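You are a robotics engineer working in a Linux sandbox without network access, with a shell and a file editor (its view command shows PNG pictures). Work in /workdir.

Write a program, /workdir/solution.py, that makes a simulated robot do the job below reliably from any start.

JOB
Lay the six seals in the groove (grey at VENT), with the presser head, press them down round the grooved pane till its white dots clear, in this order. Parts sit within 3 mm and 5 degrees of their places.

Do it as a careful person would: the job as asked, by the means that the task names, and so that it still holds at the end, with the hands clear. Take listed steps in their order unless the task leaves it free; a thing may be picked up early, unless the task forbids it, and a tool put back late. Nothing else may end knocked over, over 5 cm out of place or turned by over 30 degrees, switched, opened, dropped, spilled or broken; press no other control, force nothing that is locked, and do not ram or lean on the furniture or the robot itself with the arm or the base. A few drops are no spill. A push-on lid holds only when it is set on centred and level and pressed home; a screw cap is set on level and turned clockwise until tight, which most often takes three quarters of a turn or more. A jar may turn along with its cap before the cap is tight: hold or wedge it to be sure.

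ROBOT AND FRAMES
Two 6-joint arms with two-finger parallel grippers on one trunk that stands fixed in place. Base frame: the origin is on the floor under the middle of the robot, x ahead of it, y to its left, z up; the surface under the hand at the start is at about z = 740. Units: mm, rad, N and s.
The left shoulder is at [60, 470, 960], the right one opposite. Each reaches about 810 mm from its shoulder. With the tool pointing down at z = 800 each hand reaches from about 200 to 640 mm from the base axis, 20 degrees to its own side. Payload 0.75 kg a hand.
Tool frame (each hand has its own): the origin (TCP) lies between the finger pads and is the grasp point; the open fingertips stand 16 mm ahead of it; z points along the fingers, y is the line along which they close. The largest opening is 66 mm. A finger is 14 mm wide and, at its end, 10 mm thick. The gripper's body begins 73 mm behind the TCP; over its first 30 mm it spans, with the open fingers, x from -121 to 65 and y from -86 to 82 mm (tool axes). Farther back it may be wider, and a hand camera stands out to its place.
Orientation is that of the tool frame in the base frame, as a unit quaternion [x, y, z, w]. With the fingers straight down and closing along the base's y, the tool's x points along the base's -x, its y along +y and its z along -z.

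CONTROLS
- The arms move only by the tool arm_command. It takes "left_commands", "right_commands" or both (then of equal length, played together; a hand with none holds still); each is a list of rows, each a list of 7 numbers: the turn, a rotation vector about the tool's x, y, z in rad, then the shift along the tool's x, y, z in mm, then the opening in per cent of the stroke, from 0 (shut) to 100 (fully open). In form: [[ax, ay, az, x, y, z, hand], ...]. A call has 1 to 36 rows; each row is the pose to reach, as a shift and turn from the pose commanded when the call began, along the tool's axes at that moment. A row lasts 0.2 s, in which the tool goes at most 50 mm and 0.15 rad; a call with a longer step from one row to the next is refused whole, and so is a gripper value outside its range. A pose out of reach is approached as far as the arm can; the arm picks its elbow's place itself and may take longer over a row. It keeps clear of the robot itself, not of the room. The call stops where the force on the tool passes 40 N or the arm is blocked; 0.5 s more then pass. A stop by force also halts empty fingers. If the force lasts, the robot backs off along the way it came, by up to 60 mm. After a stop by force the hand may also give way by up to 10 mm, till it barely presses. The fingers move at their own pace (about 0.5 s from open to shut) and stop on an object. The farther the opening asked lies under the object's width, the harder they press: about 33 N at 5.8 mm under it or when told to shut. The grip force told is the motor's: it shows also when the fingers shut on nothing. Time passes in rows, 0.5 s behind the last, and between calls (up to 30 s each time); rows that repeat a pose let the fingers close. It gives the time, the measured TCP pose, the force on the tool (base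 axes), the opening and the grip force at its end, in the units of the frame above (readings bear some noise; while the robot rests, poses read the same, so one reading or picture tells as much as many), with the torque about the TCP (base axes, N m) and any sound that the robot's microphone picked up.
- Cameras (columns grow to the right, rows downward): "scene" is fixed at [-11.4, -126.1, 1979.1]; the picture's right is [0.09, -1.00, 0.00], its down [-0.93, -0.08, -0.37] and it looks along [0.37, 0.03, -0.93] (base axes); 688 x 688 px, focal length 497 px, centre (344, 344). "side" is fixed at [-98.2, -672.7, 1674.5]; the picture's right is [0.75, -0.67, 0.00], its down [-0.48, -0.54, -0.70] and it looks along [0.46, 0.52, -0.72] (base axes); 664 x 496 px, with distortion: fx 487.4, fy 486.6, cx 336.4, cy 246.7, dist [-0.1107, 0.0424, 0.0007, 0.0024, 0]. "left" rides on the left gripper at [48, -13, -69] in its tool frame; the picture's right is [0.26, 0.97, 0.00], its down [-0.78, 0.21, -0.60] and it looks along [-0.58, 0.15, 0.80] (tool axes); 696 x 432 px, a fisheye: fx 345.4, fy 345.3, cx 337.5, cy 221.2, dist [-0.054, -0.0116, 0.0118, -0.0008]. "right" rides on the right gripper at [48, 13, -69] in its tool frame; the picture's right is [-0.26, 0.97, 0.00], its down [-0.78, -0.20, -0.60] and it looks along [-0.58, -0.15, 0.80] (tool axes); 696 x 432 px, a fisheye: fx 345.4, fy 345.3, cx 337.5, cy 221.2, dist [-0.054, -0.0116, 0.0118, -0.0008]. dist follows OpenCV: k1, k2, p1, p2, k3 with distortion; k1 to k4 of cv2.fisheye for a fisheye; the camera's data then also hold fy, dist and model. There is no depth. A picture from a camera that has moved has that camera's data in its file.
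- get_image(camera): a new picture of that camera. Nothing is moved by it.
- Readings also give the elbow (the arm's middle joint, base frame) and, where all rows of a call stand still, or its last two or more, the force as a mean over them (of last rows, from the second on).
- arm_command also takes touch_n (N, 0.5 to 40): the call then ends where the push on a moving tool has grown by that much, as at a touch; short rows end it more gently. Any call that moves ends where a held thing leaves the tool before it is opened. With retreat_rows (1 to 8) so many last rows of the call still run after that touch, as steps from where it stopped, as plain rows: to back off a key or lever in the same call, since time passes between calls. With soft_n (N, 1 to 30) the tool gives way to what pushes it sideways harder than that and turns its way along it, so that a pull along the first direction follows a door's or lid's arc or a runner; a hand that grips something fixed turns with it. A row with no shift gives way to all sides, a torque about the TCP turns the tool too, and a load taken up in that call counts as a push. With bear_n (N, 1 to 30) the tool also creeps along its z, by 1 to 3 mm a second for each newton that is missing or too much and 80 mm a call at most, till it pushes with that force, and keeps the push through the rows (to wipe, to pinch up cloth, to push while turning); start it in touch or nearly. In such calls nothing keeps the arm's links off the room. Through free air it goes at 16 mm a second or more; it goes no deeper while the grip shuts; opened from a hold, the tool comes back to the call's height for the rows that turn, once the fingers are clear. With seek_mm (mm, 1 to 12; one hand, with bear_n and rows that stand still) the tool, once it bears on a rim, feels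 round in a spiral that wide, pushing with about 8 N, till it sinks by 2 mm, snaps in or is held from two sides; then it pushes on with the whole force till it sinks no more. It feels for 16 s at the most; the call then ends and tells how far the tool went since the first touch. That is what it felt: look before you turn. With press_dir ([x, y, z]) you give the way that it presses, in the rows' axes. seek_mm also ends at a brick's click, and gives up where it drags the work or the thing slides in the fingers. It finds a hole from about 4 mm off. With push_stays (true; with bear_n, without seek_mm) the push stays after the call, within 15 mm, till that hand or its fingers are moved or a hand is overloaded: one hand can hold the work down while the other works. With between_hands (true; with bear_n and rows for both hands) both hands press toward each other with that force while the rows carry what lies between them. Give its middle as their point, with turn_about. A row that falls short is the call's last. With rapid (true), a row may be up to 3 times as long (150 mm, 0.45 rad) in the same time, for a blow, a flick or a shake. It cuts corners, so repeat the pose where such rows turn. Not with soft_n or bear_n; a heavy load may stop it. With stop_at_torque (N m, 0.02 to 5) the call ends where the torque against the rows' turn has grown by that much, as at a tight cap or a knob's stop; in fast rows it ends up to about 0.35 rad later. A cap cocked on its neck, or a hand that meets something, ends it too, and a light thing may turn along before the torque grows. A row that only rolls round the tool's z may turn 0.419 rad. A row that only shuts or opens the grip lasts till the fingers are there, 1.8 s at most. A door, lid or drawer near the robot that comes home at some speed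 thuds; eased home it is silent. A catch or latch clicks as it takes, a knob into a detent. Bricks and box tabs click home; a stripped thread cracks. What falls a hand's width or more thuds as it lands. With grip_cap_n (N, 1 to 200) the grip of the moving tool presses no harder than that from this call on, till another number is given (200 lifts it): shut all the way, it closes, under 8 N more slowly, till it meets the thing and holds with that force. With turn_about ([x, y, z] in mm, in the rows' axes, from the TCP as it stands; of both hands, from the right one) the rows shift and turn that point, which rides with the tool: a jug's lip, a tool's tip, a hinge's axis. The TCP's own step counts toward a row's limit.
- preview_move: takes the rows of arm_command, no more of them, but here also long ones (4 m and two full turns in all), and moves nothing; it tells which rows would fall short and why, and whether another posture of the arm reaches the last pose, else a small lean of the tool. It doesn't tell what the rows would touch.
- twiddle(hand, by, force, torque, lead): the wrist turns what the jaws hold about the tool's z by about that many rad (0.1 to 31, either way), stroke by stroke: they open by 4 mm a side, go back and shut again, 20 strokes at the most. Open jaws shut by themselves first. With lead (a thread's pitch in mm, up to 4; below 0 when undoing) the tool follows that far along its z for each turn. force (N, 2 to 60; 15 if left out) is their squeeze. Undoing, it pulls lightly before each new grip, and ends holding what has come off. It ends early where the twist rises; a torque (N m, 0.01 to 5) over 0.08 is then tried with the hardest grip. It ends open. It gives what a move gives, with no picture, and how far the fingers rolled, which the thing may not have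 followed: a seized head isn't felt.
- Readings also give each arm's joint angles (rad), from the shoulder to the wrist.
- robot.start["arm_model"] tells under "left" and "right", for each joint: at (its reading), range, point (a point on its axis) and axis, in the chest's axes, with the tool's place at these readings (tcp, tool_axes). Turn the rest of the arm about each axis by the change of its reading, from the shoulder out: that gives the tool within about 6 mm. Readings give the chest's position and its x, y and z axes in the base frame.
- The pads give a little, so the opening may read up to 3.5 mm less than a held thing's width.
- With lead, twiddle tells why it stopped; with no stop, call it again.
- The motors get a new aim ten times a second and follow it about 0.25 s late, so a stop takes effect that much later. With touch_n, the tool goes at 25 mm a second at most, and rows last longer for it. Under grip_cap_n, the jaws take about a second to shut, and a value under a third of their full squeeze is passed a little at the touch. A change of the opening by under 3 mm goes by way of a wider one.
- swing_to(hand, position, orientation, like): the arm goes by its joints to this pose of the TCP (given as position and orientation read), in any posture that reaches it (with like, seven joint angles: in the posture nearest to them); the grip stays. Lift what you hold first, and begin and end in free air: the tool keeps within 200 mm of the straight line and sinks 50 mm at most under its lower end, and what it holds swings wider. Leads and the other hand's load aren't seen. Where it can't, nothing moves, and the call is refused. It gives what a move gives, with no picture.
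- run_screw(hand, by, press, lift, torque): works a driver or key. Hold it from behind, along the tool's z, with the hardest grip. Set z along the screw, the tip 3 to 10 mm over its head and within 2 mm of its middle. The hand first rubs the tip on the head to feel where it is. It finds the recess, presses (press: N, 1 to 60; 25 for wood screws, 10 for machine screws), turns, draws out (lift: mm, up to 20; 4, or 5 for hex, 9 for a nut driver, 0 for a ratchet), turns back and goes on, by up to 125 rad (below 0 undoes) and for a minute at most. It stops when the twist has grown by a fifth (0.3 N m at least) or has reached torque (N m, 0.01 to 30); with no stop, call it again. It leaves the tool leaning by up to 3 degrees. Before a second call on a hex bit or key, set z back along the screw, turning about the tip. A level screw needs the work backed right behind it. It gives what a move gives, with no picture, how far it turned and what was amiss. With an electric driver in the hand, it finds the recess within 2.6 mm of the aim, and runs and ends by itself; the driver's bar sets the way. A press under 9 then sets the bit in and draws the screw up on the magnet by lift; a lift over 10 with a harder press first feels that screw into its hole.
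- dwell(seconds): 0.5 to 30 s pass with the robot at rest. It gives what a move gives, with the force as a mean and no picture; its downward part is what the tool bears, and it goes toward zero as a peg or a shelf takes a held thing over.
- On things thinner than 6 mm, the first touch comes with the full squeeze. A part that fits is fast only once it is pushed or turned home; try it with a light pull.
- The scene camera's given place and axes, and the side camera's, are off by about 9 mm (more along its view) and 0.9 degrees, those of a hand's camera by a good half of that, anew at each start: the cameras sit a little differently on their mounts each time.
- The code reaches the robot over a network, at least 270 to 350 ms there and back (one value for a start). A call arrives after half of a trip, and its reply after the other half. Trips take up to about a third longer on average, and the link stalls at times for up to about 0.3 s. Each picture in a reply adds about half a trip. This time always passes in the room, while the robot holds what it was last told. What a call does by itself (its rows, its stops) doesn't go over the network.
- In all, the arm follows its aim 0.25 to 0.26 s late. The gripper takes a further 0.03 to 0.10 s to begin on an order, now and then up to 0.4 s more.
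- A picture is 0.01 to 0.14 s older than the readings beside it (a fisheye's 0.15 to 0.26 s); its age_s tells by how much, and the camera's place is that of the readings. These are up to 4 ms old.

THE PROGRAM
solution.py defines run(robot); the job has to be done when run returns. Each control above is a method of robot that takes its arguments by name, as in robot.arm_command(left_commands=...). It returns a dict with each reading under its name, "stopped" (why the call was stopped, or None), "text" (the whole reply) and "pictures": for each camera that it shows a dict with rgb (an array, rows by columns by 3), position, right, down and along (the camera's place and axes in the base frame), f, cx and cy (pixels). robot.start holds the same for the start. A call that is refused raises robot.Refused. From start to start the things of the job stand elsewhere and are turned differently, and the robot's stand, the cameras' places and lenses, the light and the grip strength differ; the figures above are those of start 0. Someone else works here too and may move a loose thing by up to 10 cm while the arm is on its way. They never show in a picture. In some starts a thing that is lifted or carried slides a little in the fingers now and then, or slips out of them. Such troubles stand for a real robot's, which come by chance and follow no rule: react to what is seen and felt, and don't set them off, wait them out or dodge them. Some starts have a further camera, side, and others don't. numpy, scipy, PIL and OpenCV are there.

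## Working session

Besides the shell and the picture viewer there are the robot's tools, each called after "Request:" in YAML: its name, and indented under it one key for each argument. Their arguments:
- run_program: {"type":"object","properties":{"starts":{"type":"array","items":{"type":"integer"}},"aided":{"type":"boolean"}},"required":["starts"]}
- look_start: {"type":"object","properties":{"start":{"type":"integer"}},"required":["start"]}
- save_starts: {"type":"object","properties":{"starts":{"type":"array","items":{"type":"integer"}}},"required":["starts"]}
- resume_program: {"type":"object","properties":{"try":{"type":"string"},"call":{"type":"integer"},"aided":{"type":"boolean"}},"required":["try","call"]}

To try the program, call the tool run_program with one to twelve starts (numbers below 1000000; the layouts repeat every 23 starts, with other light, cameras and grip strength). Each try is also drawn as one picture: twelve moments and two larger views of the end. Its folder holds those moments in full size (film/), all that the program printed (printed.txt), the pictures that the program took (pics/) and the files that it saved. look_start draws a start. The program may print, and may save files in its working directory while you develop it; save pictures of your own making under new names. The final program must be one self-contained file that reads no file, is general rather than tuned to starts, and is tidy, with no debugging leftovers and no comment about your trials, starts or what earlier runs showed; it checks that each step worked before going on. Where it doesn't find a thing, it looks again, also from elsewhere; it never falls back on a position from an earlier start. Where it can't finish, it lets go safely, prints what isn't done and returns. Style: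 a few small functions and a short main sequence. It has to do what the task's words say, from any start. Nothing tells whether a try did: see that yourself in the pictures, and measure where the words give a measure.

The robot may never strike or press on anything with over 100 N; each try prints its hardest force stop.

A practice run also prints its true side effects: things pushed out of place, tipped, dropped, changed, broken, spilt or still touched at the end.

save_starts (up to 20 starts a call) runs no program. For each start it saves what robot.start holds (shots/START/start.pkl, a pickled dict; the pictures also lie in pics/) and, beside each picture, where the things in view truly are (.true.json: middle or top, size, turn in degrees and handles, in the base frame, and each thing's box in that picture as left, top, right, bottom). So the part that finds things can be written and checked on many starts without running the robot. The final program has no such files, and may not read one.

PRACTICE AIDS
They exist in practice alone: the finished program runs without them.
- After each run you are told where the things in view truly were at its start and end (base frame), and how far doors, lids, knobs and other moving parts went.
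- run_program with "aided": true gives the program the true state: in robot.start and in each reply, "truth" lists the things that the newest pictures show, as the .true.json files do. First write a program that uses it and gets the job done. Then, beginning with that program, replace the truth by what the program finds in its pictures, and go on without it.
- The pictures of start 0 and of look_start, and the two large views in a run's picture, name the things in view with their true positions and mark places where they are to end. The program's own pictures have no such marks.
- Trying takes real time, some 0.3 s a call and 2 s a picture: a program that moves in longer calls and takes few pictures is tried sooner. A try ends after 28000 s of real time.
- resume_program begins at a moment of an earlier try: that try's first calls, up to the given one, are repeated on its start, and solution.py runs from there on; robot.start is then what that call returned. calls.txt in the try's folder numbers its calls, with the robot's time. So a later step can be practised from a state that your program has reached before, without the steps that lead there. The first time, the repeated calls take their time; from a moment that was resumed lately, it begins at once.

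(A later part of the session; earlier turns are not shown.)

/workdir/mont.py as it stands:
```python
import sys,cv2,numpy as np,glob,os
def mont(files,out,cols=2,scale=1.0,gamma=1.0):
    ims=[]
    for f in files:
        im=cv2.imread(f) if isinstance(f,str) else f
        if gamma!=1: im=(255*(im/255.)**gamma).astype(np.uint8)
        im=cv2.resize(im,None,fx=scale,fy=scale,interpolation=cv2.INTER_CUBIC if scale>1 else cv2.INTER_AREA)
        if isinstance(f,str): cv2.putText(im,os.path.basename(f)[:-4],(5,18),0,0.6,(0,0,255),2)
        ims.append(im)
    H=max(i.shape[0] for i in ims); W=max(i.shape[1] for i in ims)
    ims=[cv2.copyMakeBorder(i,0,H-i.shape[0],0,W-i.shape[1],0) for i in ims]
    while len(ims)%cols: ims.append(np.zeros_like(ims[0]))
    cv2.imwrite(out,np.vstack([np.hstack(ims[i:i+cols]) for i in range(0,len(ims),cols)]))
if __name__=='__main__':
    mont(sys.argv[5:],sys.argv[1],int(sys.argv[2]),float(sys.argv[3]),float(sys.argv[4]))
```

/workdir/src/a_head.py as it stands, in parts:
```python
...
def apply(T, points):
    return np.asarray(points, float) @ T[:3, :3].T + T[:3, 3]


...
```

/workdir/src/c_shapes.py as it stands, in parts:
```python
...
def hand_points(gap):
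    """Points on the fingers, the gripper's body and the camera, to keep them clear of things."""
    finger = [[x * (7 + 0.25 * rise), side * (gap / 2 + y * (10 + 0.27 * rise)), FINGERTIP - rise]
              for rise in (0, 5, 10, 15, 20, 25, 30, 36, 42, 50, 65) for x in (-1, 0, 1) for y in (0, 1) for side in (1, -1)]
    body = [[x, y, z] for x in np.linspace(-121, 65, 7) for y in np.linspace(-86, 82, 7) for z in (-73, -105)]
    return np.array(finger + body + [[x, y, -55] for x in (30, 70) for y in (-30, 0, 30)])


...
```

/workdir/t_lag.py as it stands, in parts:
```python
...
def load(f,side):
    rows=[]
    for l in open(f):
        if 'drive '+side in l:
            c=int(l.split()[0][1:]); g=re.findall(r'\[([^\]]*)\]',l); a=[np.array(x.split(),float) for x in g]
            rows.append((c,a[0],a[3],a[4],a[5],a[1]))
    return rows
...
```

```bash
cd /workdir && cat src/f_bench.py src/g_plan.py
```

```text
# ---------------------------------------------------------------- the bench

def downward(heading, lean):
    """A hand that points down, its camera at the back, its fingers leaning forward to the heading."""
    return flat(0, 0, 0, heading) @ pose(turn=(0, np.pi - lean, 0))


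def fit_pane(view, guess, shift=2, turn=0.01, reaches=(5, 3, 2, 1.5, 1)):
    """Fits the pane, allowing for a camera that is shifted and turned. Also gives the share that matches."""
    pane, share, count = fit(view, guess, lambda eye: PANE_OUTLINE, [shift] * 3 + [turn] * 3, reaches, inv(guess) @ view.camera)
    note("pane", share, count, difference(pane, guess), view=view, items=[(pane, pane_outline)])
    return (pane if share > 0.4 else guess), share


def camera_by_pane(view, guess):
    """The camera's pose in the pane's frame, from a picture whose own pose may be far off; or None."""
    told = view.camera
    for tilt in [np.zeros(3), *0.06 * np.eye(3), *-0.06 * np.eye(3)]:
        view.camera = told @ pose(turn=tilt)
        pane, share = fit_pane(view, spot_pane(view, guess)[0], 15, 0.1, (12, 12, 8, 5, 3, 2, 1.5, 1))
        if share > 0.75:
            return inv(pane) @ view.camera
    return None


class Bench:
    """The two arms and what is known of the pane and the things round it."""

    def __init__(self, robot):
        self.robot, self.arms = robot, [Arm(robot, side) for side in ("left", "right")]
        self.cameras = [name for name in ("scene", "side") if name in robot.start["pictures"]]
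        self.things, self.phantoms = [], []       # loose things; things that were seen and proved not to be there
        self.laid, self.pressed, self.done = {}, set(), set()
        self.home = None                          # where the presser stood
        self.pane = spot_pane(View(robot.start["pictures"]["scene"]))[0]
        self.ground = np.full(GRID.shape[:2], TABLE)

    def heights(self, without=None):
        """How high things stand on the table, as a map."""
        heights = self.ground.copy()
        for thing in [*self.things, *self.laid.values()]:
            if thing is without:
                continue
            if thing.kind == "presser":
                parts = [(thing.pose[:3, 3], DISC_RADIUS, DISC_TOP), (thing.pose[:3, 3], KNOB_RADIUS, KNOB_TOP)]
            else:
                parts = [(middle_line(thing), 6, SEAL_HEIGHT)]
            for line, radius, top in parts:
                under = distance_map(line) < radius + 3
                heights[under] = np.maximum(heights[under], line[..., 2].max() + top)
        return heights

    def find_pane(self):
        for arm in self.arms:
            self.park(arm)
        for name in 2 * self.cameras:
            view = View(self.robot.get_image(camera=name)["pictures"][name])
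            pane, score = spot_pane(view)
            if score > 0.6:
                self.pane = pane @ flat(0, 0, 0, np.pi * (vent_sign(view, pane) < 0))
                self.map_table(view)
                self.arms.sort(key=lambda arm: np.linalg.norm(arm.shoulder - pane[:3, 3]))
                return
        raise Trouble("the pane is not in sight")

    def map_table(self, view):
        """Maps what stands fixed: the pane, the hoses of its holder, and large things such as the leaflet."""
        table, covered = spot_table(view, self.pane)
        local = (GRID - self.pane[:2, 3]) @ self.pane[:2, :2]
        hoses = (local[..., 0] > 110) & (local[..., 0] < 215) & (np.abs(local[..., 1]) < 70)
        covered = morph(covered, cv2.MORPH_DILATE, 25) > 0
        depth = CELL * cv2.distanceTransform(covered.astype(np.uint8), cv2.DIST_L2, 5)
        self.ground = TABLE + np.minimum(3 * depth, 280) + 20 * hoses
        self.ground[beyond_pane(self.pane, GRID) < 1.5] = PANE_TOP
        reach = np.min([np.linalg.norm(GRID - arm.shoulder[:2], axis=2) for arm in self.arms], axis=0)
        self.allowed = (morph(table & ~covered, cv2.MORPH_ERODE, 20) > 0) & ~hoses & (reach < 790)

    def fixed_view(self, name):
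        """A picture from a fixed camera, shifted so that the pane lies where the hands found it."""
        view = View(self.robot.get_image(camera=name)["pictures"][name])
        view.camera[:2, 3] += self.pane[:2, 3] - spot_pane(view, self.pane)[0][:2, 3]
        return view

    def spot(self, view, allowed=True):
        allowed = allowed & self.allowed
        return spot_seals(view, self.pane, allowed, self.laid.values()) + spot_presser(view, allowed)

    def missing(self):
        needed = Counter(["presser", *(kind for index, (kind, _) in enumerate(SLOTS) if index not in self.laid)])
        return needed - Counter(thing.kind for thing in self.things)

    def searches(self):
        """What each fixed camera finds, and then what the hands' cameras find all over the table."""
        for name in self.cameras:
            yield [thing for thing in self.spot(self.fixed_view(name))
                   if all(apart(thing, phantom) > 25 for phantom in self.phantoms)]
        for arm in self.arms:
            arm.opening = STROKE
            for point in GRID[25::55, ::55][self.allowed[25::55, ::55]]:
                if min(self.arms, key=lambda arm: np.linalg.norm(arm.shoulder[:2] - point)) is arm:
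                    for hand in self.stands(arm, [[*point, PANE_TOP + 30]])[:1]:
                        self.travel(arm, hand)
                        yield self.spot(arm.look(), np.linalg.norm(GRID - point, axis=2) < 190)
            self.park(arm)

    def survey(self):
        """Finds the loose things anew, looking on from other places while some are missing."""
        for arm in self.arms:
            self.park(arm)
        self.things = []
        for found in self.searches():
            wanted = self.missing()
            for thing in found:
                if thing.kind in wanted:
                    self.things = [other for other in self.things if apart(thing, other) > 18] + [thing]
            note("survey", [(t.kind, centre(t).round().tolist()) for t in found], dict(self.missing()))
            if not self.missing():
                return

    def loose(self, kind):
        found = [thing for thing in self.things if thing.kind == kind]
        if not found:
            raise Trouble(f"no {kind} is in sight")
        return found

    def travel(self, arm, hand):
        """Goes to a pose by a way that clears what stands on the table."""
        goal, heights = arm.solve(hand), self.heights(arm.load)
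        points = hand_points(arm.opening)
        if arm.load:
            points = np.vstack([points, apply(arm.held, pieces_of(arm.load.kind).reshape(-1, 3)[::7])])

        def room(bow):
            tools = arm.route(arm.joints + arm.errors[:6], goal + arm.errors[:6], bow, np.linspace(0.04, 0.96, 24))
            return min(20, *(clearance(heights, apply(tool, points)) for tool in tools)) - bow / 40

        arm.drive(goal, bow=max((0, 60, 120, 180), key=room))

    def park(self, arm):
        """Folds an arm and turns it away from the pane, out of the way and out of the cameras' sight."""
        toward = self.pane[:2, 3] - arm.shoulder[:2]
        bearing = np.arctan2(toward[1], toward[0]) + np.sign(arm.shoulder[1]) * 115 * DEG
        rest = flat(*arm.shoulder[:2], arm.shoulder[2] + 30, bearing) @ pose((290, 0, 0)) @ downward(0, 0)
        if np.linalg.norm(arm.hand()[:3, 3] - rest[:3, 3]) > 120:
            self.travel(arm, rest)

    def stands(self, arm, points):
        """Easy hand poses from which the camera sees one of the points, the steepest and nearest first."""
        heights, body, found = self.heights(), hand_points(STROKE), []
        for point, far, heading, lean in itertools.product(points, (190, 260, 330), np.arange(12) * 30, (0, 15, 30, 45)):
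            hand = pose(point) @ downward(heading * DEG, lean * DEG) @ pose((0.34 * far - 48, 0, 69 - 0.94 * far))
            if arm.strain(hand) < 0.4 and clearance(heights, apply(hand, body)) > 55:
                found.append((lean + far / 4, hand))
        return [hand for _, hand in sorted(found, key=lambda entry: entry[0])]

    def viewpoints(self, arm, count):
        """Hand poses, as unlike each other as can be, from which the camera sees the pane."""
        found = self.stands(arm, apply(self.pane, [[0, y, 0] for y in (0, 60, -60, 120, -120)]))[:120]
        joints = np.array([arm.joints_for(hand) * [2, 2, 2, 2, 2, 0.7] for hand in found])
        chosen = [int(np.abs(joints[:, 5]).argmin())] if found else []
        while len(chosen) < min(count, len(found)):
            chosen.append(int(np.linalg.norm(joints[:, None] - joints[chosen], axis=2).min(1).argmax()))
        return [found[k] for k in sorted(chosen, key=lambda k: joints[k, 5])]

    def calibrate(self):
        """Finds each camera's seat from the fingers in its pictures, and the arms' errors from the pane."""
        sightings, prior = [], self.pane
        for arm in self.arms:
            shots = {}
            for hand in self.viewpoints(arm, 5):
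                self.travel(arm, hand)
                shots[arm.picture()] = arm.joints
            self.park(arm)
            arm.find_mount(shots)
            for view in 2 * list(shots):
                if view in shots and (camera := camera_by_pane(arm.placed(view, shots[view]), self.pane)) is not None:
                    sightings.append((arm, shots.pop(view), camera))
                    self.solve_errors(sightings, prior)
            if sum(sighting[0] is arm for sighting in sightings) < 2:
                raise Trouble(f"the {arm.side} hand's camera can't make out the pane")
        self.map_table(self.fixed_view(self.cameras[0]))

    def solve_errors(self, sightings, prior):
        usual = np.r_[20, 20, 2 * DEG, 2 * [*np.array([1, 1, 1, 3, 1.5, 2]) * DEG, 1.5, 1.5, 1.5, *[0.4 * DEG] * 3]]

        def misses(x):
            x = x * usual
            self.pane = prior @ flat(x[0], x[1], 0, x[2])
            self.arms[0].errors, self.arms[1].errors = x[3:].reshape(2, 12)
            gaps = [difference(arm.hand(q) @ arm.mount, self.pane @ camera) for arm, q, camera in sightings]
            return np.r_[x / usual, (gaps / np.repeat([1.0, 0.2 * DEG], 3)).ravel()]

        r = misses(least_squares(misses, np.zeros(len(usual)), loss="soft_l1", f_scale=2).x)
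        note("solve", np.abs(r[27:]).reshape(-1, 6).max(1), self.pane[:2, 3], self.arms[0].errors[:6] / DEG, self.arms[1].errors[:6] / DEG)


def clearance(heights, points):
    return (points[:, 2] - heights[cells(points)]).min()
# ---------------------------------------------------------------- planning

@dataclass
class Plan:
    cost: float
    arm: Arm
    grip: np.ndarray        # the hand in the thing's frame
    gap: float              # the opening with which the fingers go round it
    target: np.ndarray


def seal_grip(kind, s, heading, lean):
    tips = station(kind, s) @ pose((0, 0, 5.6 + 5.5 * abs(np.sin(lean)))) @ downward(heading, lean)
    return tips @ pose((0, 0, -FINGERTIP))


def grips(arm, kind, exact):
    """Ways to hold a thing, with their costs. For exact work the camera must see a seal's near end."""
    found = []
    if kind == "presser":
        for heading, lean in itertools.product(np.arange(0, 360, 15) * DEG, np.arange(0, 46, 9) * DEG):
            tips = pose((0, 0, DISC_TOP + 2 + 12 * np.sin(lean))) @ downward(heading, lean)
            found.append((1.5 * lean, tips @ pose((0, 0, -FINGERTIP))))
        return sorted(found, key=lambda entry: entry[0])
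    half = HALF_LENGTH[kind]
    for s, heading, lean in itertools.product(np.arange(6 - half, half - 5, 4), (0, np.pi), np.array([0, 12, 24, 35, -12, -24]) * DEG):
        grip = seal_grip(kind, s, heading, lean)
        near_end = apply(inv(grip) @ station(kind, -half * np.cos(heading)), SEAL_HEIGHT * UP)
        if not exact or (abs(s) < 42 and arm.sees(near_end)):
            found.append(((s / 22) ** 2 + abs(lean) * (1.5 if lean > 0 else 2.5), grip))
    return sorted(found, key=lambda entry: entry[0])


def effort(arm, hand, heights, kind):
    """The cost of having the open hand at a pose, and the widest opening that has room there."""
    for extra, cost in ((28, 0), (18, 0.3), (8, 1.5)):
        gap = extra + width_of(kind)
        if clearance(heights, apply(hand, hand_points(gap))) > 1:
            strain = max(arm.strain(hand), arm.strain(raised(hand, CARRY)))
            failures = sum(np.abs(difference(hand, other) * np.repeat([1, 60], 3)).max() < 10 for other in arm.failed)
            return cost + 2 * strain ** 2 + 4 * failures, gap - 4 * (extra > 8)
    return np.inf, 0


def usable(arm, kind, places, choices, heights, most):
    """The cheapest of the grips that work at one of the places: (cost, grip, gap, place)."""
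    found = []
    for cost, grip in choices:
        if len(found) >= most and cost >= found[most - 1][0]:
            break
        (extra, gap), place = min(((effort(arm, place @ grip, heights, kind), place) for place in places),
                                  key=lambda entry: entry[0][0])
        if extra < np.inf:
            found = sorted(found + [(cost + extra, grip, gap, place)], key=lambda entry: entry[0])
    return found[:most]


def plan_move(arm, thing, holds, heights):
    """The best way to take a thing, among holds that are known to work at their targets; or None."""
    found = usable(arm, thing.kind, [thing.pose], [entry[:2] for entry in holds], heights, 1)
    if not found:
        return None
    cost, grip, gap, _ = found[0]
    return Plan(cost, arm, grip, gap, next(entry[3] for entry in holds if entry[1] is grip))


def turned(point):
    return [flat(*point, yaw) for yaw in np.arange(0, 360, 30) * DEG]


def free_places(bench, thing, heights):
    """Places on the bare table for a thing, those in easiest reach of both arms first."""
    room = CELL * cv2.distanceTransform((bench.allowed & (heights <= TABLE)).astype(np.uint8), cv2.DIST_L2, 5)
    spots = GRID[::7, ::7][room[::7, ::7] > 25]
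    reach = np.max([np.linalg.norm(spots - arm.shoulder[:2], axis=1) for arm in bench.arms], axis=0)
    if np.linalg.norm(thing.pose[:3, 3] - bench.arms[0].shoulder) < 560:
        reach = np.linalg.norm(spots - thing.pose[:2, 3], axis=1)
    for spot in spots[np.argsort(reach)[:120]]:
        if thing.kind == "presser":
            if room[cells(spot)] > DISC_RADIUS + 22:
                yield Thing(thing.kind, flat(*spot, TABLE, 0))
            continue
        for place in turned([*spot, TABLE]):
            if room[cells(middle_line(Thing(thing.kind, place)))].min() > 24:
                yield Thing(thing.kind, place)


def choose(bench, thing, arm, targets, exact):
    """Plans the next move that brings a thing toward one of the targets, where arm is to set it down."""
    heights = bench.heights(thing)
    holds = usable(arm, thing.kind, targets, grips(arm, thing.kind, exact), heights, 60)
    direct = plan_move(arm, thing, holds, heights)
    if direct and direct.cost < 3.2:
        return direct
    options = [direct] if direct else []
    for first in bench.arms:
        takes = usable(first, thing.kind, [thing.pose], grips(first, thing.kind, False), heights, 10)
        tries = 0
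        for place in free_places(bench, thing, heights) if takes else ():
            there = usable(first, thing.kind, [place.pose], [entry[:2] for entry in takes], heights, 1)
            onward = there and plan_move(arm, place, holds[:24], heights)
            if onward:
                cost, grip, _, _ = there[0]
                gap = next(entry[2] for entry in takes if entry[1] is grip)
                options.append(Plan(3 + 0.5 * cost + onward.cost, first, grip, gap, place.pose))
                tries += 1
                if tries == 12:
                    break
    return min(options, key=lambda plan: plan.cost, default=None)


def slot_targets(bench, index):
    kind, slot = SLOTS[index]
    return [bench.pane @ slot @ flat(0, 0, 0, yaw) for yaw in ((0,) if kind == "corner" else (0, np.pi))]
```

```bash
cd /workdir && cat src/h_skills.py src/i_check.py; cat exp/dbg.py mk.sh rep.sh
```

```text
# ---------------------------------------------------------------- measuring with a hand's camera

def best_fit(view, kind, starts, doubt, reaches, pivot=np.eye(4)):
    """The fit, from several starts, that matches the most of a thing's outline."""
    fits = [fit(view, start, outline_of(kind), doubt, reaches, pivot) for start in starts]
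    return max(fits, key=lambda entry: entry[1] * entry[2])


def measure(bench, view, thing, wide):
    """Fits a loose thing's pose near where it is thought to be. Tells whether it is there."""
    if on_table(thing):
        view.hide(PANE_SLAB, bench.pane)
    lying = [1.5, 0.01, 0.01] if on_table(thing) else [2.5, 0.02, 0.05]
    if thing.kind == "presser":
        starts, doubt = [thing.pose], [8, 8, *lying, 1e-4]
    else:
        starts, doubt = [thing.pose @ station(thing.kind, s) for s in ((0, -5, 5) if wide else (0,))], [6, 6, *lying, 0.1]
    found, share, count = best_fit(view, thing.kind, starts, doubt, (7, 5, 3, 2, 1.5) if wide else (4, 3, 2, 1))
    note("measure", thing.kind, share, count, difference(found, thing.pose), centre(Thing(thing.kind, found)), true(thing.kind, found), view=view, items=[(found, outline_of(thing.kind))])
    if share < 0.5 or count < 18:
        return False
    thing.pose = found if on_table(thing) else raised(found, max(0, PANE_TOP - GROOVE_DEPTH + 1 - found[2, 3]))
    return True


def inspect(bench, plan, thing):
    """Looks at a thing from above its grip, and finds it anew."""
    arm, hand = plan.arm, thing.pose @ plan.grip
    heights, body = bench.heights(), hand_points(STROKE)
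    stands = [raised(hand @ pose((x, 0, -back)), up)
              for x, back, up in ((30, 100, 0), (0, 70, 40), (30, 70, 20), (10, 100, 0), (30, 30, 60), (0, 20, 60))]
    stands.sort(key=lambda T: max(arm.strain(T), 0.5) + 9 * (clearance(heights, apply(T, body)) < 20))
    arm.opening = STROKE
    for stand in stands[:2]:
        bench.travel(arm, stand)
        view = arm.look()
        near = np.linalg.norm(GRID - thing.pose[:2, 3], axis=2) < 190
        seen = [other for other in bench.spot(view, near) if other.kind == thing.kind and apart(other, thing) < 40]
        note("spot", [(t.kind, centre(t).round()) for t in seen])
        if seen:
            thing.pose = min(seen, key=lambda other: apart(other, thing)).pose
        if measure(bench, view, thing, True):
            return
    bench.phantoms.append(thing)
    raise Trouble(f"the {thing.kind} is not where it was")


def measure_held(arm, view):
    """Fits the pose, in the hand, of the thing between the fingers, which may have slid since it was gripped."""
    kind, hand, pivot = arm.load.kind, arm.hand(), inv(arm.held) @ pose((0, 0, FINGERTIP - 4))
    slides = [pivot @ pose((0, 0, z), (0, tilt, 0)) @ inv(pivot) for z, tilt in ((0, 0), (3, 0), (0, 0.07), (0, -0.07))]
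    if kind != "presser":
        slides += [station(kind, s) for s in (-8, -4, 4, 8)]
    starts = [hand @ arm.held @ slide for slide in slides]
    found, share, count = best_fit(view, kind, starts, [3, 0.5, 1.2, 0.008, 0.03, 0.03], (3, 2, 1, 0.7), pivot)
    note("held", share, count, difference(inv(hand) @ found @ pivot, arm.held @ pivot) / np.repeat([1, DEG], 3), view=view, items=[(found, outline_of(kind))])
    if share < 0.45 or count < 12:
        raise Trouble(f"the {kind} is not as it was in the fingers")
    return inv(hand) @ found


# ---------------------------------------------------------------- taking and setting down

def settle(arm, hand, **options):
    """Comes down to a pose. A little too low is let pass, since friction makes a short way up overshoot."""
    for _ in range(4):
        arm.move(hand, 8, **options)
        miss = difference(arm.hand(), hand)
        if np.abs(miss[:2]).max() < 2.2 and miss[2] < 1.2:
            return


def way_out(bench, arm, thing, hand):
    """The shortest shift, in the arm's reach, that brings a seal out from under the pane's edge."""
    def room(shift):
        return beyond_pane(bench.pane, middle_line(thing) + shift).min()

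    if thing.kind == "presser" or not on_table(thing) or room(0) > 14:
        return np.zeros(3)
    for far, way in itertools.product(range(4, 200, 4), circle(24)):
        if room(far * way) > 14 and room(4 * way) > room(0) - 0.5:
            if max(arm.strain(pose(far * way + up * UP) @ hand) for up in (0, CARRY)) < np.inf:
                return far * way
    raise Trouble(f"the {thing.kind} can't be drawn out from under the pane")


def lift(arm):
    arm.move(raised(arm.hand(), TABLE + CARRY - (arm.hand() @ arm.held)[2, 3]), 20)


def grip(arm, thing, hand, gap):
    """Shuts the fingers on a thing. Gives its pose in the hand."""
    arm.opening = gap
    settle(arm, raised(hand, 26))
    settle(arm, hand, touch_n=22)
    arm.fingers(0)
    note("gripped", arm.gap, difference(arm.hand(), hand)[:3])
    if not -4.5 < arm.gap - width_of(thing.kind) < 3:
        raise Trouble(f"the fingers missed the {thing.kind}")
    miss = inv(arm.hand()) @ hand
    return pose((miss[0, 3], 0, miss[2, 3]), (0, turn_of(miss)[1], 0)) @ inv(hand) @ thing.pose


def take(bench, plan, thing):
    """Measures a thing once more from close by, grips it and lifts it."""
    arm = plan.arm
    arm.opening = STROKE
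    bench.travel(arm, raised(thing.pose @ plan.grip, 45 if thing.kind == "presser" else 32))
    if not measure(bench, arm.look(), thing, False):
        raise Trouble(f"the {thing.kind} is not where it was")
    hand = thing.pose @ plan.grip
    arm.failed.append(hand)
    shift = way_out(bench, arm, thing, hand)
    arm.held = grip(arm, thing, hand, plan.gap)
    if shift.any():
        arm.move(pose(shift + 1.5 * UP) @ arm.hand(), 10)
        thing.pose = pose(shift) @ thing.pose
    if thing.kind == "presser" and bench.home is None:
        bench.home = thing.pose
    arm.load = thing
    lift(arm)
    arm.failed.pop()


def release(arm):
    arm.load = None
    arm.fingers(min(arm.gap + 13, STROKE))
    arm.move(raised(arm.hand(), 50), 15, learn=False)


def set_down(bench, arm, place):
    """Stands what the hand holds on the table."""
    bench.travel(arm, raised(place, TABLE + CARRY - place[2, 3]) @ inv(arm.held))
    with suppress(Trouble):
        arm.held = measure_held(arm, arm.look())
    arm.move(raised(place, 8) @ inv(arm.held), 20)
    arm.move(raised(place, -2) @ inv(arm.held), 3, learn=False)
    arm.load.pose = place
    release(arm)


def fetch(bench, thing, arm, targets, exact=False):
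    """Gets a thing into a hand, by way of the table if need be. Gives the target that the grip suits."""
    for _ in range(4):
        plan, looked = choose(bench, thing, arm, targets, exact), []
        while plan and plan.arm not in looked:
            looked.append(plan.arm)
            bench.park(next(other for other in bench.arms if other is not plan.arm))
            inspect(bench, plan, thing)
            plan = choose(bench, thing, arm, targets, exact)
        if not plan:
            break
        note("PLAN", thing.kind, plan.arm.side, plan.cost, plan.grip[:3, 3].round(), "lean", np.arcsin(-plan.grip[2, 0]) / DEG, plan.gap, plan.target[:3, 3].round())
        bench.park(next(other for other in bench.arms if other is not plan.arm))
        take(bench, plan, thing)
        if any(plan.target is target for target in targets):
            return plan.target
        set_down(bench, plan.arm, plan.target)
    raise Trouble(f"no way was found to take the {thing.kind}")


def let_go(bench):
    """Puts back what the hands hold, and lifts them clear."""
    for arm in bench.arms:
        if arm.load and arm.gap > 4:
            with suppress(Trouble):
                lift(arm)
                set_down(bench, arm, arm.load.pose)
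        if arm.load or arm.hand()[2, 3] < PANE_TOP + 30:
            release(arm)


# ---------------------------------------------------------------- laying a seal

def hide_laid(bench, view, pane):
    for index, other in bench.laid.items():
        view.hide(pieces_of(other.kind), pane @ SLOTS[index][1])


def sight(bench, arm, pane):
    """One picture gives both the seal's pose in the hand and the pane's pose."""
    view = arm.look()
    held = measure_held(arm, view)
    hide_laid(bench, view, pane)
    view.hide(pieces_of(arm.load.kind), arm.hand() @ held)
    return held, fit_pane(view, pane)[0]


def offsets(arm, held, place):
    """How far points along the held seal lie from their places: along, across and above."""
    frames = STATIONS[arm.load.kind][::6]
    return (inv(place @ frames) @ arm.hand() @ held @ frames)[:, :3, 3]


def steer(arm, held, target):
    for _ in range(5):
        arm.nudge(target, held)
        if (np.abs(offsets(arm, held, target)).max(0) < [0.7, 1.0, 2]).all():
            break


def rub_in(arm, held, place):
    """Presses lightly and works the seal to and fro, so that its foot finds the groove between the dividers."""
    toward = -np.sign(offsets(arm, held, place)[:, 0].mean())
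    tool, rows = arm.forward(arm.led(arm.solve(raised(place, -2.5) @ inv(held)), arm.SHOULDER)), np.arange(1, 23)
    size = np.interp(rows, [0, 15, 22], [1, 1, 0])
    ways = np.sin(rows[:, None] * [0.6, 1.15, 1.7]) * [8 * toward, 4, 0.02] * size[:, None]
    arm.play([place @ station(arm.load.kind, along) @ flat(0, across, 0, yaw) @ inv(place) @ tool for along, across, yaw in ways])


def insert(arm, held, place):
    """Lowers the held seal into its place. Tells whether it went in."""
    def within(aside, above):
        off = offsets(arm, held, place)
        note("OFF", aside, off[[0, len(off) // 2, -1]].round(1).tolist(), arm.force.round())
        return np.abs(off[:, :2]).max() < aside and off[:, 2].mean() < above

    arm.move(raised(place, 24) @ inv(held), 10)
    for height in (19, 8):
        steer(arm, held, raised(place, height))
    arm.nudge(raised(place, -1), held, learn=False)
    if within(1.1, 0.6):
        return True
    rub_in(arm, held, place)
    return within(2.2, 2)


def lay(bench, arm, target):
    """Measures seal and groove from just inside the groove, where both are in plain sight, and lays the seal."""
    slot = inv(bench.pane) @ target
    beside = flat(*-28 * np.sign(slot[:3, 1] @ slot[:3, 3]) * slot[:2, 1], 0, 0) @ slot
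    bench.travel(arm, raised(bench.pane @ beside, TABLE + CARRY - target[2, 3]) @ inv(arm.held))
    held, pane = sight(bench, arm, bench.pane)
    for attempt in range(3):
        if attempt:
            arm.move(raised(arm.hand(), 26), 8, learn=False)
        arm.move(raised(pane @ beside, 24) @ inv(held), 10)
        held, pane = sight(bench, arm, pane)
        if insert(arm, held, pane @ slot):
            break
    arm.load.pose = target
    release(arm)


# ---------------------------------------------------------------- pressing

def press(bench, arm, point):
    """Sets the presser's disc on a seal and bears down on it."""
    def cost(place):
        q = arm.joints_for(place @ inv(arm.held))
        return np.inf if q is None else arm.strain(place @ inv(arm.held)) + 0.1 * abs(q[5] - arm.joints[5])

    place = min(turned(point), key=cost)
    bench.travel(arm, raised(place, 24) @ inv(arm.held))
    held = measure_held(arm, arm.look())
    arm.move(raised(place, 7) @ inv(held), 10)
    arm.move(raised(place, -1) @ inv(held), 3, learn=False)
    note("TOUCH", difference(arm.hand() @ held, place)[:3], arm.force)
    arm.push(point, PRESS_FORCE)
    note("PRESS", difference(arm.hand() @ held, place)[:3], arm.force)
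    arm.move(raised(place, 24) @ inv(held), 10, learn=False)


def press_points(bench, indices):
    """The points on top of these seals beside their dots, in order round the pane."""
    dots = sorted((dot for index in indices for dot in DOTS[index]), key=lambda dot: np.arctan2(dot[1], dot[0]))
    line = GROOVE[:, :3, 3] + SEAL_HEIGHT * UP
    return apply(bench.pane, [line[np.linalg.norm(line - dot, axis=1).argmin()] for dot in dots])


# ---------------------------------------------------------------- checking the laid seals

def is_seated(bench, view, index):
    """Whether a seal's top edge lies, all along, where it should from the dots and the groove."""
    kind, slot = SLOTS[index]
    bare = view.hidden.copy()
    hide_laid(bench, view, bench.pane)
    pane = fit_pane(view, bench.pane)[0]
    view.hidden, place, count = bare, pane @ slot, len(STATIONS[kind]) - 2
    outline = seal_outline(kind)(inv(place) @ view.camera[:, 3])
    top = outline[0][:2 * count, 2].reshape(2, count).argmax(0) * count + np.arange(count)
    outline = [column[top] for column in outline]
    edges, normals, found, in_sight = find_edges(view, place, outline, 7)
    at, higher = (view.project(outline[0] + z * UP, place) for z in (-1, 0))
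    heights = np.where(found, ((edges - at) * normals).sum(1) / ((higher - at) * normals).sum(1), 9)
    # Dark things behind a seal can only make it look taller, so the low values count.
    highest = max(abs(np.percentile(part, 25)) for part in np.array_split(np.where(in_sight, heights, 9), 3))
    note("SEATED", index, highest, heights[::3].round(1), true(kind, place), view=view, items=[(place, seal_outline(kind)), (pane, pane_outline)])
    return highest < 1.6


def dots_clear(bench, view, index):
    """Whether the glass is plain where a seal's two dots were."""
    square = np.stack([*np.meshgrid(np.arange(-6, 7), np.arange(-6, 7)), np.zeros((13, 13))], -1)
    glass, in_sight = view.sample(view.project(DOTS[index].mean(0) * 0.6 + 5 * square, bench.pane))
    for dot in DOTS[index]:
        rgb, seen = view.sample(view.project(dot + square, bench.pane))
        brightest = cv2.erode(rgb[..., 2].copy(), np.ones((5, 5), np.uint8))[2:-2, 2:-2].max()
        note("DOT", index, brightest, np.percentile(glass[in_sight][:, 2], 40), view=view, items=[(bench.pane, pane_outline)])
        if not seen.all() or brightest > 1.2 * np.percentile(glass[in_sight][:, 2], 40):
            return False
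    return True


def passes(bench, index, test):
    """Whether a laid seal passes a test in one of three pictures, taken at a slant from its inner side."""
    arm, (kind, slot) = bench.arms[0], SLOTS[index]
    middle = bench.pane @ slot @ pose(STATIONS[kind][:, :3, 3].mean(0))
    stands = bench.stands(arm, [middle[:3, 3]])
    arm.opening = STROKE
    for aside in (0, 80, -80):
        eye = apply(middle, [aside, 140, 130])
        stands.sort(key=lambda hand: -np.linalg.norm((hand @ arm.mount)[:3, 3] - eye))
        bench.travel(arm, stands.pop())
        if test(bench, arm.look(), index):
            return True
    return False


def check_seated(bench, index):
    if not passes(bench, index, is_seated):
        del bench.laid[index]
        raise Trouble(f"a {SLOTS[index][0]} seal does not sit in the groove")


# ---------------------------------------------------------------- the job

def prepare(bench):
    bench.find_pane()
    bench.calibrate()


def clear_pane(bench):
    """Moves what lies astray on the pane to the table."""
    arm = bench.arms[0]
    for thing in sorted(bench.things, key=lambda thing: -centre(thing)[2]):
        if not on_table(thing):
            places = itertools.islice(free_places(bench, thing, bench.heights(thing)), 24)
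            set_down(bench, arm, fetch(bench, thing, arm, [place.pose for place in places]))


def lay_seals(bench):
    arm = bench.arms[0]
    for index, (kind, _) in enumerate(SLOTS):
        if index not in bench.laid:
            note("=== SLOT", index)
            targets = slot_targets(bench, index)
            seal = min(bench.loose(kind), key=lambda seal: getattr(choose(bench, seal, arm, targets, True), "cost", np.inf))
            lay(bench, arm, fetch(bench, seal, arm, targets, True))
            bench.things.remove(seal)
            bench.laid[index] = seal
            check_seated(bench, index)
    for index in sorted(bench.laid.keys() - bench.pressed):
        check_seated(bench, index)


def press_seals(bench):
    arm, presser, indices = bench.arms[0], bench.loose("presser")[0], sorted(bench.laid.keys() - bench.done)
    points = press_points(bench, indices)
    note("=== PRESS", indices)
    fetch(bench, presser, arm, turned(max(points, key=lambda point: np.linalg.norm(point - arm.shoulder))))
    bench.pressed.update(indices)
    for point in points:
        press(bench, arm, point)
    set_down(bench, arm, presser.pose)
    bench.done.update(index for index in indices if passes(bench, index, dots_clear))


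def seal_pane(bench):
    bench.survey()
    clear_pane(bench)
    lay_seals(bench)
    for _ in range(2):
        press_seals(bench)
        if len(bench.done) == len(SLOTS):
            return
    bench.laid, bench.pressed = {index: bench.laid[index] for index in bench.done}, set(bench.done)
    raise Trouble("some dots did not clear")


def return_presser(bench):
    note("=== RETURN")
    for _ in range(3):
        bench.survey()
        presser = bench.loose("presser")[0]
        if apart(presser, Thing("presser", bench.home)) < 20:
            return
        arm = min(bench.arms, key=lambda arm: np.linalg.norm(arm.shoulder - bench.home[:3, 3]))
        set_down(bench, arm, fetch(bench, presser, arm, [bench.home]))
    raise Trouble("the presser is not in its place")


def clear_hands(bench):
    for arm in bench.arms:
        bench.park(arm)


def persist(bench, step, tries):
    """Runs a step until it works, letting go after each trouble. Tells whether it worked."""
    for _ in range(tries):
        try:
            let_go(bench)
            step(bench)
            return True
        except (Trouble, bench.robot.Refused) as trouble:
            note("TROUBLE", trouble)
            print(f"Trouble in {step.__name__}: {trouble}")
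    return False


def run(robot):
    bench = Bench(robot)
    if not (persist(bench, prepare, 3) and persist(bench, seal_pane, 5)):
        print(f"Not done: of six seals, {len(bench.laid)} are laid and {len(bench.done)} are pressed down.")
    if bench.home is not None and not persist(bench, return_presser, 4):
        print("Not done: the presser head is not back in its place.")
    if not persist(bench, clear_hands, 3):
        print("Not done: the hands are not clear.")
import pickle, time, traceback
np.set_printoptions(precision=2, suppress=True, linewidth=220)
_OUT=[None]; _N=[0]; _LAST={}; _VIEWS=[]
def note(*a, view=None, items=()):
    if _OUT[0] is None: _OUT[0]=open('out.txt','w')
    tag=''
    if view is not None:
        _N[0]+=1; tag='[v%d]'%_N[0]
        _VIEWS.append(dict(n=_N[0],tag=a[0],call=_LAST.get('pic'),index=_LAST.get('npic',0)-1,camera=view.camera.copy(),hidden=np.packbits(view.hidden),truth=_LAST.get('truth'),
              items=[(T.copy(),ol(inv(T)@view.camera[:,3])[0]) for T,ol in items]))
    print('#%d t%.0f'%(_LAST.get('call',0),_LAST.get('t',0)),tag,*[('%.2f'%x if isinstance(x,(float,np.floating)) else x) for x in a],file=_OUT[0],flush=True)
def true(kind,near):
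    tr=[t for t in _LAST.get('truth') or [] if t['name'].startswith(kind)]
    if not tr: return ''
    t=min(tr,key=lambda t:np.linalg.norm(np.array(t['centre'][:2])-near[:2,3]))
    return 'TRUE %s yaw %s tilt %s z %s'%(t['centre'],t['yaw'],t['tilt'],t['foot_top_z'])
class Spy:
    def __init__(s,r): s._r=r; s.start=r.start; s.Refused=r.Refused
    def __getattr__(s,name):
        f=getattr(s._r,name)
        def g(**kw):
            r=f(**kw); _LAST['call']=_LAST.get('call',0)+1
            if 't' in r: _LAST['t']=r['t']
            if r.get('truth'): _LAST['truth']=r['truth']
            if name=='get_image': _LAST['pic']=(_LAST['call'],kw['camera']); _LAST['npic']=_LAST.get('npic',0)+1
            if r.get('stopped'): note('STOP',r['stopped'])
            if 'sound' in r.get('text','') or 'heard' in r.get('text',''): note('SOUND',[l for l in r['text'].split('\n') if 'sound' in l or 'heard' in l])
            return r
        return g
_drive=Arm.drive
def _spy_drive(self,goal,pace=40.0,bow=0.0,learn=True,**o):
    q0=self.joints
    _drive(self,goal,pace,bow,learn,**o)
    d=difference(self.hand(),self.hand(goal))
    note('   drive',self.side[0],self.hand()[:3,3].round(0),'bow',bow,'err',d[:3].round(1),(d[3:]/DEG).round(1),'way',((goal-q0)*1000).round().astype(int),'dq',((self.joints-goal)*1000).round().astype(int),'lag',((self.refine(self.joints,self.aim)-self.joints)*1000).round().astype(int),'F',self.force.round().astype(int),'w',self.gap)
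Arm.drive=_spy_drive
_run=run
def run(robot):
    try: _run(Spy(robot))
    except Exception:
        note(traceback.format_exc()); print(traceback.format_exc()[-600:])
    finally:
        pickle.dump(_VIEWS,open('views.pkl','wb'))
#!/bin/bash
cat src/[a-y]_*.py $1 exp/dbg.py > solution.py
#!/bin/bash
for r in "$@"; do echo "== $r grips $(grep -c gripped $r/out.txt) offs $(grep -c 'OFF 1.10' $r/out.txt) rubs $(grep -c 'OFF 2.20' $r/out.txt) seatedmax $(grep SEATED $r/out.txt | awk '{print $6}' | sort -n | tail -3 | tr '\n' ' ') gripz $(grep gripped $r/out.txt | tr -d '[]' | awk '{print $NF}' | sort -n | sed -n '1p;$p' | tr '\n' ' ')"; grep -E "TROUBLE|SOUND|Error" $r/out.txt | cut -c1-130; done
```

```bash
cd /workdir && cat t_body.py t_plan.py; cat lib.py; cat t_col.py | head -50; cat t_fing.py
```

```text
from lib import *
D=pickle.load(open('runs/022_start38/prev.pkl','rb'))
arms={s:Arm(Fake(0),s) for s in ('left','right')}
rows=[]
for side,T,q,text in D:
    lab=1 if "robot's body" in text and 'no clear posture' in text else 0 if 'every row' in text else -1
    if lab<0: continue
    a=arms[side]; L=a.links(q)
    wrist=apply(L[4],a.points[4]); elbow=apply(L[2],a.points[2])
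    P=apply(T,hand_points(66))
    rows.append((lab,side,T,P,wrist,elbow))
for name,sel in (('middle',lambda T:abs(T[1,3])<205),('own',lambda T:abs(T[1,3])>=205)):
    R=[r for r in rows if sel(r[2])]; lab=np.array([r[0] for r in R]); print(name,len(R),lab.sum())
    F={'hand x':[r[3][:,0].min() for r in R],'wrist x':[r[4][0] for r in R],
       'hand r':[np.linalg.norm(r[3][:,:2]-([0,0] if name=='middle' else arms[r[1]].shoulder[:2]),axis=1).min() for r in R],
       'wrist r':[np.linalg.norm(r[4][:2]-([0,0] if name=='middle' else arms[r[1]].shoulder[:2])) for r in R]}
    for k,f in F.items():
        f=np.array(f); print('  ',k,'blocked',np.percentile(f[lab==1],[0,50,90,97,100]).round(),'free',np.percentile(f[lab==0],[0,3,10,50]).round())
pickle.dump(rows,open('/tmp/rows.pkl','wb'))
im=np.full((900,500,3),255,np.uint8)
for lab,side,T,P,w,e in rows: cv2.circle(im,(int(w[0]+50),int(450-w[1]*0.55)),3,(0,0,255) if lab else (0,160,0),-1)
im2=np.full((900,500,3),255,np.uint8)
for lab,side,T,P,w,e in rows: cv2.circle(im2,(int(T[0,3]+50),int(450-T[1,3]*0.55)),3,(0,0,255) if lab else (0,160,0),-1)
cv2.imwrite('v/a.png',np.hstack([im,im2]))
from lib import *
def bench_from_truth(k):
    b=Bench.__new__(Bench); r=Fake(k); b.robot=r; b.arms=[Arm(r,s) for s in ('left','right')]; b.things=[]; b.laid={}
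    for t in truth(k):
        kind=t['name'].split()[0]
        if kind=='grooved': b.pane=flat(*t['centre'][:2],PANE_TOP,0)
        elif kind=='presser': b.things.append(Thing(kind,flat(*t['centre'][:2],TABLE,0)))
        elif kind!='seal': b.things.append(Thing(kind,flat(*t['centre'][:2],TABLE,t['yaw']*DEG)@pose((0,SG*16.5*(kind=='corner'),0))@flat(0,0,0,np.pi*(SG>0))))
    local=GRID-b.pane[:2,3]
    hoses=(local[...,0]>110)&(local[...,0]<215)&(abs(local[...,1])<70)
    cov=(local[...,0]>240)&(abs(local[...,1])<225)
    b.ground=TABLE+np.minimum(3*CELL*cv2.distanceTransform(cov.astype(np.uint8),cv2.DIST_L2,5),280)+20*hoses
    b.ground[beyond_pane(b.pane,GRID)<1.5]=PANE_TOP
    b.allowed=(local[...,0]>-180)&(local[...,1]>-590)&~cov&~hoses
    return b
SG=1
def desc(p,thing):
    tips=p.grip@pose((0,0,16))
    return '%s c%.1f x%d lean%d gap%d'%(p.arm.side[0],p.cost,tips[0,3],np.arcsin(-p.grip[2,0])/DEG*-1,p.gap)
if __name__=='__main__':
  for k in map(int,sys.argv[1:]):
    b=bench_from_truth(k); t0=time.time(); out=[]
    for i,(kind,slot) in enumerate(SLOTS):
        for rep in range(3):
            tg=slot_targets(b,i)
            P=[(choose(b,t,b.arms[0],tg,True),t) for t in b.things if t.kind==kind]
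            P=[e for e in P if e[0]]
            if not P: out.append('%d NONE(%d)'%(i,len([t for t in b.things if t.kind==kind]))); break
            p,t=min(P,key=lambda e:e[0].cost); t.pose=p.target
            if any(p.target is x for x in tg):
                out.append('%d:%s'%(i,desc(p,t))); b.things.remove(t); b.laid[i]=t; break
            out.append('stage(%d,%d) %s'%(*p.target[:2,3],desc(p,t)))
    print(k,'%.0fs'%(time.time()-t0),' | '.join(o for o in out if not (' c0.' in o)),flush=True)
import pickle,glob,sys,os
for _f in sorted(glob.glob('/workdir/src/[a-y]_*.py')): exec(compile(open(_f).read(),_f,'exec'))
np.set_printoptions(precision=2, suppress=True, linewidth=200)
from mont import mont
def oldpics(run):
    out=[]
    for e in pickle.load(open(run+'/log.pkl','rb')):
        if e['kind']=='pic':
            v=View(e['reply']['pictures'][e['cam']]); v.e=e; v.raw=e['reply']['pictures'][e['cam']]['rgb']; out.append(v)
    return out
def draw(v,items,s=2,gamma=0.7,hid=True):
    im=(255*(np.clip(v.raw,0,255)/255.)**gamma).astype(np.uint8)[:,:,::-1].copy()
    if hid: im[v.hidden>0]=im[v.hidden>0]//2+np.array([60,0,60],np.uint8)
    im=cv2.resize(im,None,fx=s,fy=s,interpolation=cv2.INTER_CUBIC)
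    for T,ol in items:
        P=ol(inv(T)@v.camera[:,3])[0]
        for p in v.project(P,T): cv2.circle(im,tuple(np.round(((p+.5)*s-.5)*16).astype(int).tolist()),20,(0,0,255),-1,cv2.LINE_AA,4)
    return im
def tool(r,side):
    T=np.eye(4);T[:3,:3]=Rotation.from_quat(r[side+'_orientation']).as_matrix();T[:3,3]=r[side+'_position'];return T
class Fake:
    def __init__(s,k): s.start=pickle.load(open('/workdir/shots/%d/start.pkl'%k,'rb'))
def truth(k): return json.load(open('/workdir/shots/%d/pics/000_scene.true.json'%k))['things']
import json,time
def note(*a,**k): pass
def runviews(run):
    out={}
    for e in pickle.load(open(run+'/views.pkl','rb')):
        out[e['n']]=e
    return out
def loadview(run,e):
    calls=[int(l.split()[0]) for l in open(run+'/calls.txt') if 'get_image' in l]
    files=[x[:-5] for x in sorted(glob.glob(run+'/pics/*.json'),key=lambda x:int(os.path.basename(x).split('_')[0])) if not os.path.basename(x).startswith('000') and 'true' not in x]
    f=files[e['index']] if 'index' in e else files[calls.index(e['call'][0])]; p=json.load(open(f+'.json')); p['rgb']=cv2.imread(f+'.png')[:,:,::-1].copy()
    v=View(p); v.raw=p['rgb']; v.camera=e['camera']; v.hidden=np.unpackbits(e['hidden'])[:v.hidden.size].reshape(v.hidden.shape); v.e=e
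    return v
def show(run,ns,cols=2,s=1.4,crop=None):
    E=runviews(run); ims=[]
    for n in ns:
        v=loadview(run,E[n]); im=draw(v,[(T,(lambda eye,P=P:[P])) for T,P in E[n]['items']],s)
        if crop: im=im[int(crop[0]*s):int(crop[1]*s),int(crop[2]*s):int(crop[3]*s)].copy()
        cv2.putText(im,'%d %s'%(n,E[n]['tag']),(5,20),0,0.7,(0,0,255),2); ims.append(im)
    mont(ims,'v/a.png',cols)
import re
from lib import *
res={}
for run in sorted(glob.glob('runs/019_*')+glob.glob('runs/021_*')):
    E=runviews(run)
    for l in open(run+'/out.txt'):
        m=re.search(r'\[v(\d+)\] SEATED (\d)',l)
        if not m: continue
        n=int(m[1]); kind=SLOTS[int(m[2])][0]; v=loadview(run,E[n]); T=E[n]['items'][0][0]; pane=E[n]['items'][1][0]
        rgb,seen=v.sample(v.project(STATIONS[kind][None,:,:3,3]+5*UP,T)); top,_=v.sample(v.project(STATIONS[kind][None,:,:3,3]+15*UP,T))
        g,_=v.sample(v.project(apply(T@STATIONS[kind][len(STATIONS[kind])//2],[[x,y,4] for x in range(-30,30,5) for y in (25,30,35)])[None],np.eye(4)))
        c=np.median(rgb[0],0); G=np.median(g[0],0); t=np.median(top[0],0)
        res.setdefault('empty' if (run[-2:],n)==('39',72) else kind,[]).append([(c[0]-c[2])/G[1],t[1]/G[1],c[1]/G[1]])
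for k,r in res.items(): print(k,len(r),np.min(r,0),np.median(r,0),np.max(r,0))
from lib import *
def starts():
    for f in sorted(glob.glob('shots/*/start.pkl')): yield f.split('/')[1],pickle.load(open(f,'rb'))
def pic(f):
    p=json.load(open(f+'.json')); p['rgb']=cv2.imread(f+'.png')[:,:,::-1].copy(); return p
if __name__=='__main__':
    fs=sorted(glob.glob('runs/021_start34/pics/*right.json'))
    print(fs[:4])
    a=Arm(Fake(0),'right'); ims=[]
    for f in fs[1:3]:
        p=pic(f[:-5]); v=View(p); v.raw=p['rgb']; v.camera=a.told_mount
        T,s,c=fit(v,np.eye(4),finger_outline(66),[4]*3+[0.01]*3,(14,10,7,5,3,1.5,1)); print(s,c,difference(T,np.eye(4)))
        ims.append(draw(v,[(T,finger_outline(66)),(np.eye(4),lambda e:[finger_outline(66)(e)[0][::3]])],1.3))
    mont(ims,'v/a.png',2)
```

```bash
cd /workdir && export OMP_NUM_THREADS=1 OPENBLAS_NUM_THREADS=1 && cat > t_body2.py <<'E'
from lib import *
rows=pickle.load(open('/tmp/rows.pkl','rb')) if os.path.exists('/tmp/rows.pkl') else None
print(len(rows))
def body(name):
    if name=='box': return hand_points(40)
    f=hand_points(40); f=f[(f[:,2]>-70)]
    b=[[x,y,z] for z in (-73,-105) for x in np.linspace(-121,65,7) for y in np.linspace(-86,82,7) if abs(x)<36 or abs(y)<32]
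    return np.vstack([f,b])
for name in ('box','cross'):
  B=body(name)
  for X,Z in ((170,835),(178,838),(185,840)):
    tp=fp=fn=tn=0
    for lab,side,T,P,w,e in rows:
        P=apply(T,B)
        hit=((P[:,0]<X)&(P[:,2]<Z)).any() or any((np.linalg.norm(P[:,:2]-[60,y],axis=1)<90).any() for y in (470,-470))
        tp+=hit and lab; fp+=hit and not lab; fn+=(not hit) and lab; tn+=(not hit) and not lab
    print(name,X,Z,'tp',tp,'fp',fp,'fn',fn,'tn',tn)
E
python t_body2.py; python t_body.py
```

```text
734
box 170 835 tp 205 fp 39 fn 11 tn 479
box 178 838 tp 214 fp 57 fn 2 tn 461
box 185 840 tp 216 fp 83 fn 0 tn 435
cross 170 835 tp 202 fp 23 fn 14 tn 495
cross 178 838 tp 213 fp 39 fn 3 tn 479
cross 185 840 tp 216 fp 69 fn 0 tn 449
middle 460 152
   hand x blocked [-31.  68. 111. 123. 139.] free [-22.  24.  54. 146.]
   wrist x blocked [ -1. 174. 238. 255. 327.] free [  5.  83. 134. 249.]
   hand r blocked [  7. 108. 169. 191. 197.] free [ 14.  55.  86. 170.]
   wrist r blocked [ 65. 194. 290. 345. 377.] free [ 18. 101. 157. 268.]
own 274 64
   hand x blocked [-10.  63. 113. 125. 140.] free [  5.  62. 112. 207.]
   wrist x blocked [ 24. 177. 235. 269. 288.] free [ 27. 138. 212. 318.]
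   hand r blocked [  5.  53. 137. 168. 194.] free [ 35.  84. 109. 201.]
   wrist r blocked [ 76. 159. 248. 282. 288.] free [108. 181. 212. 304.]
```

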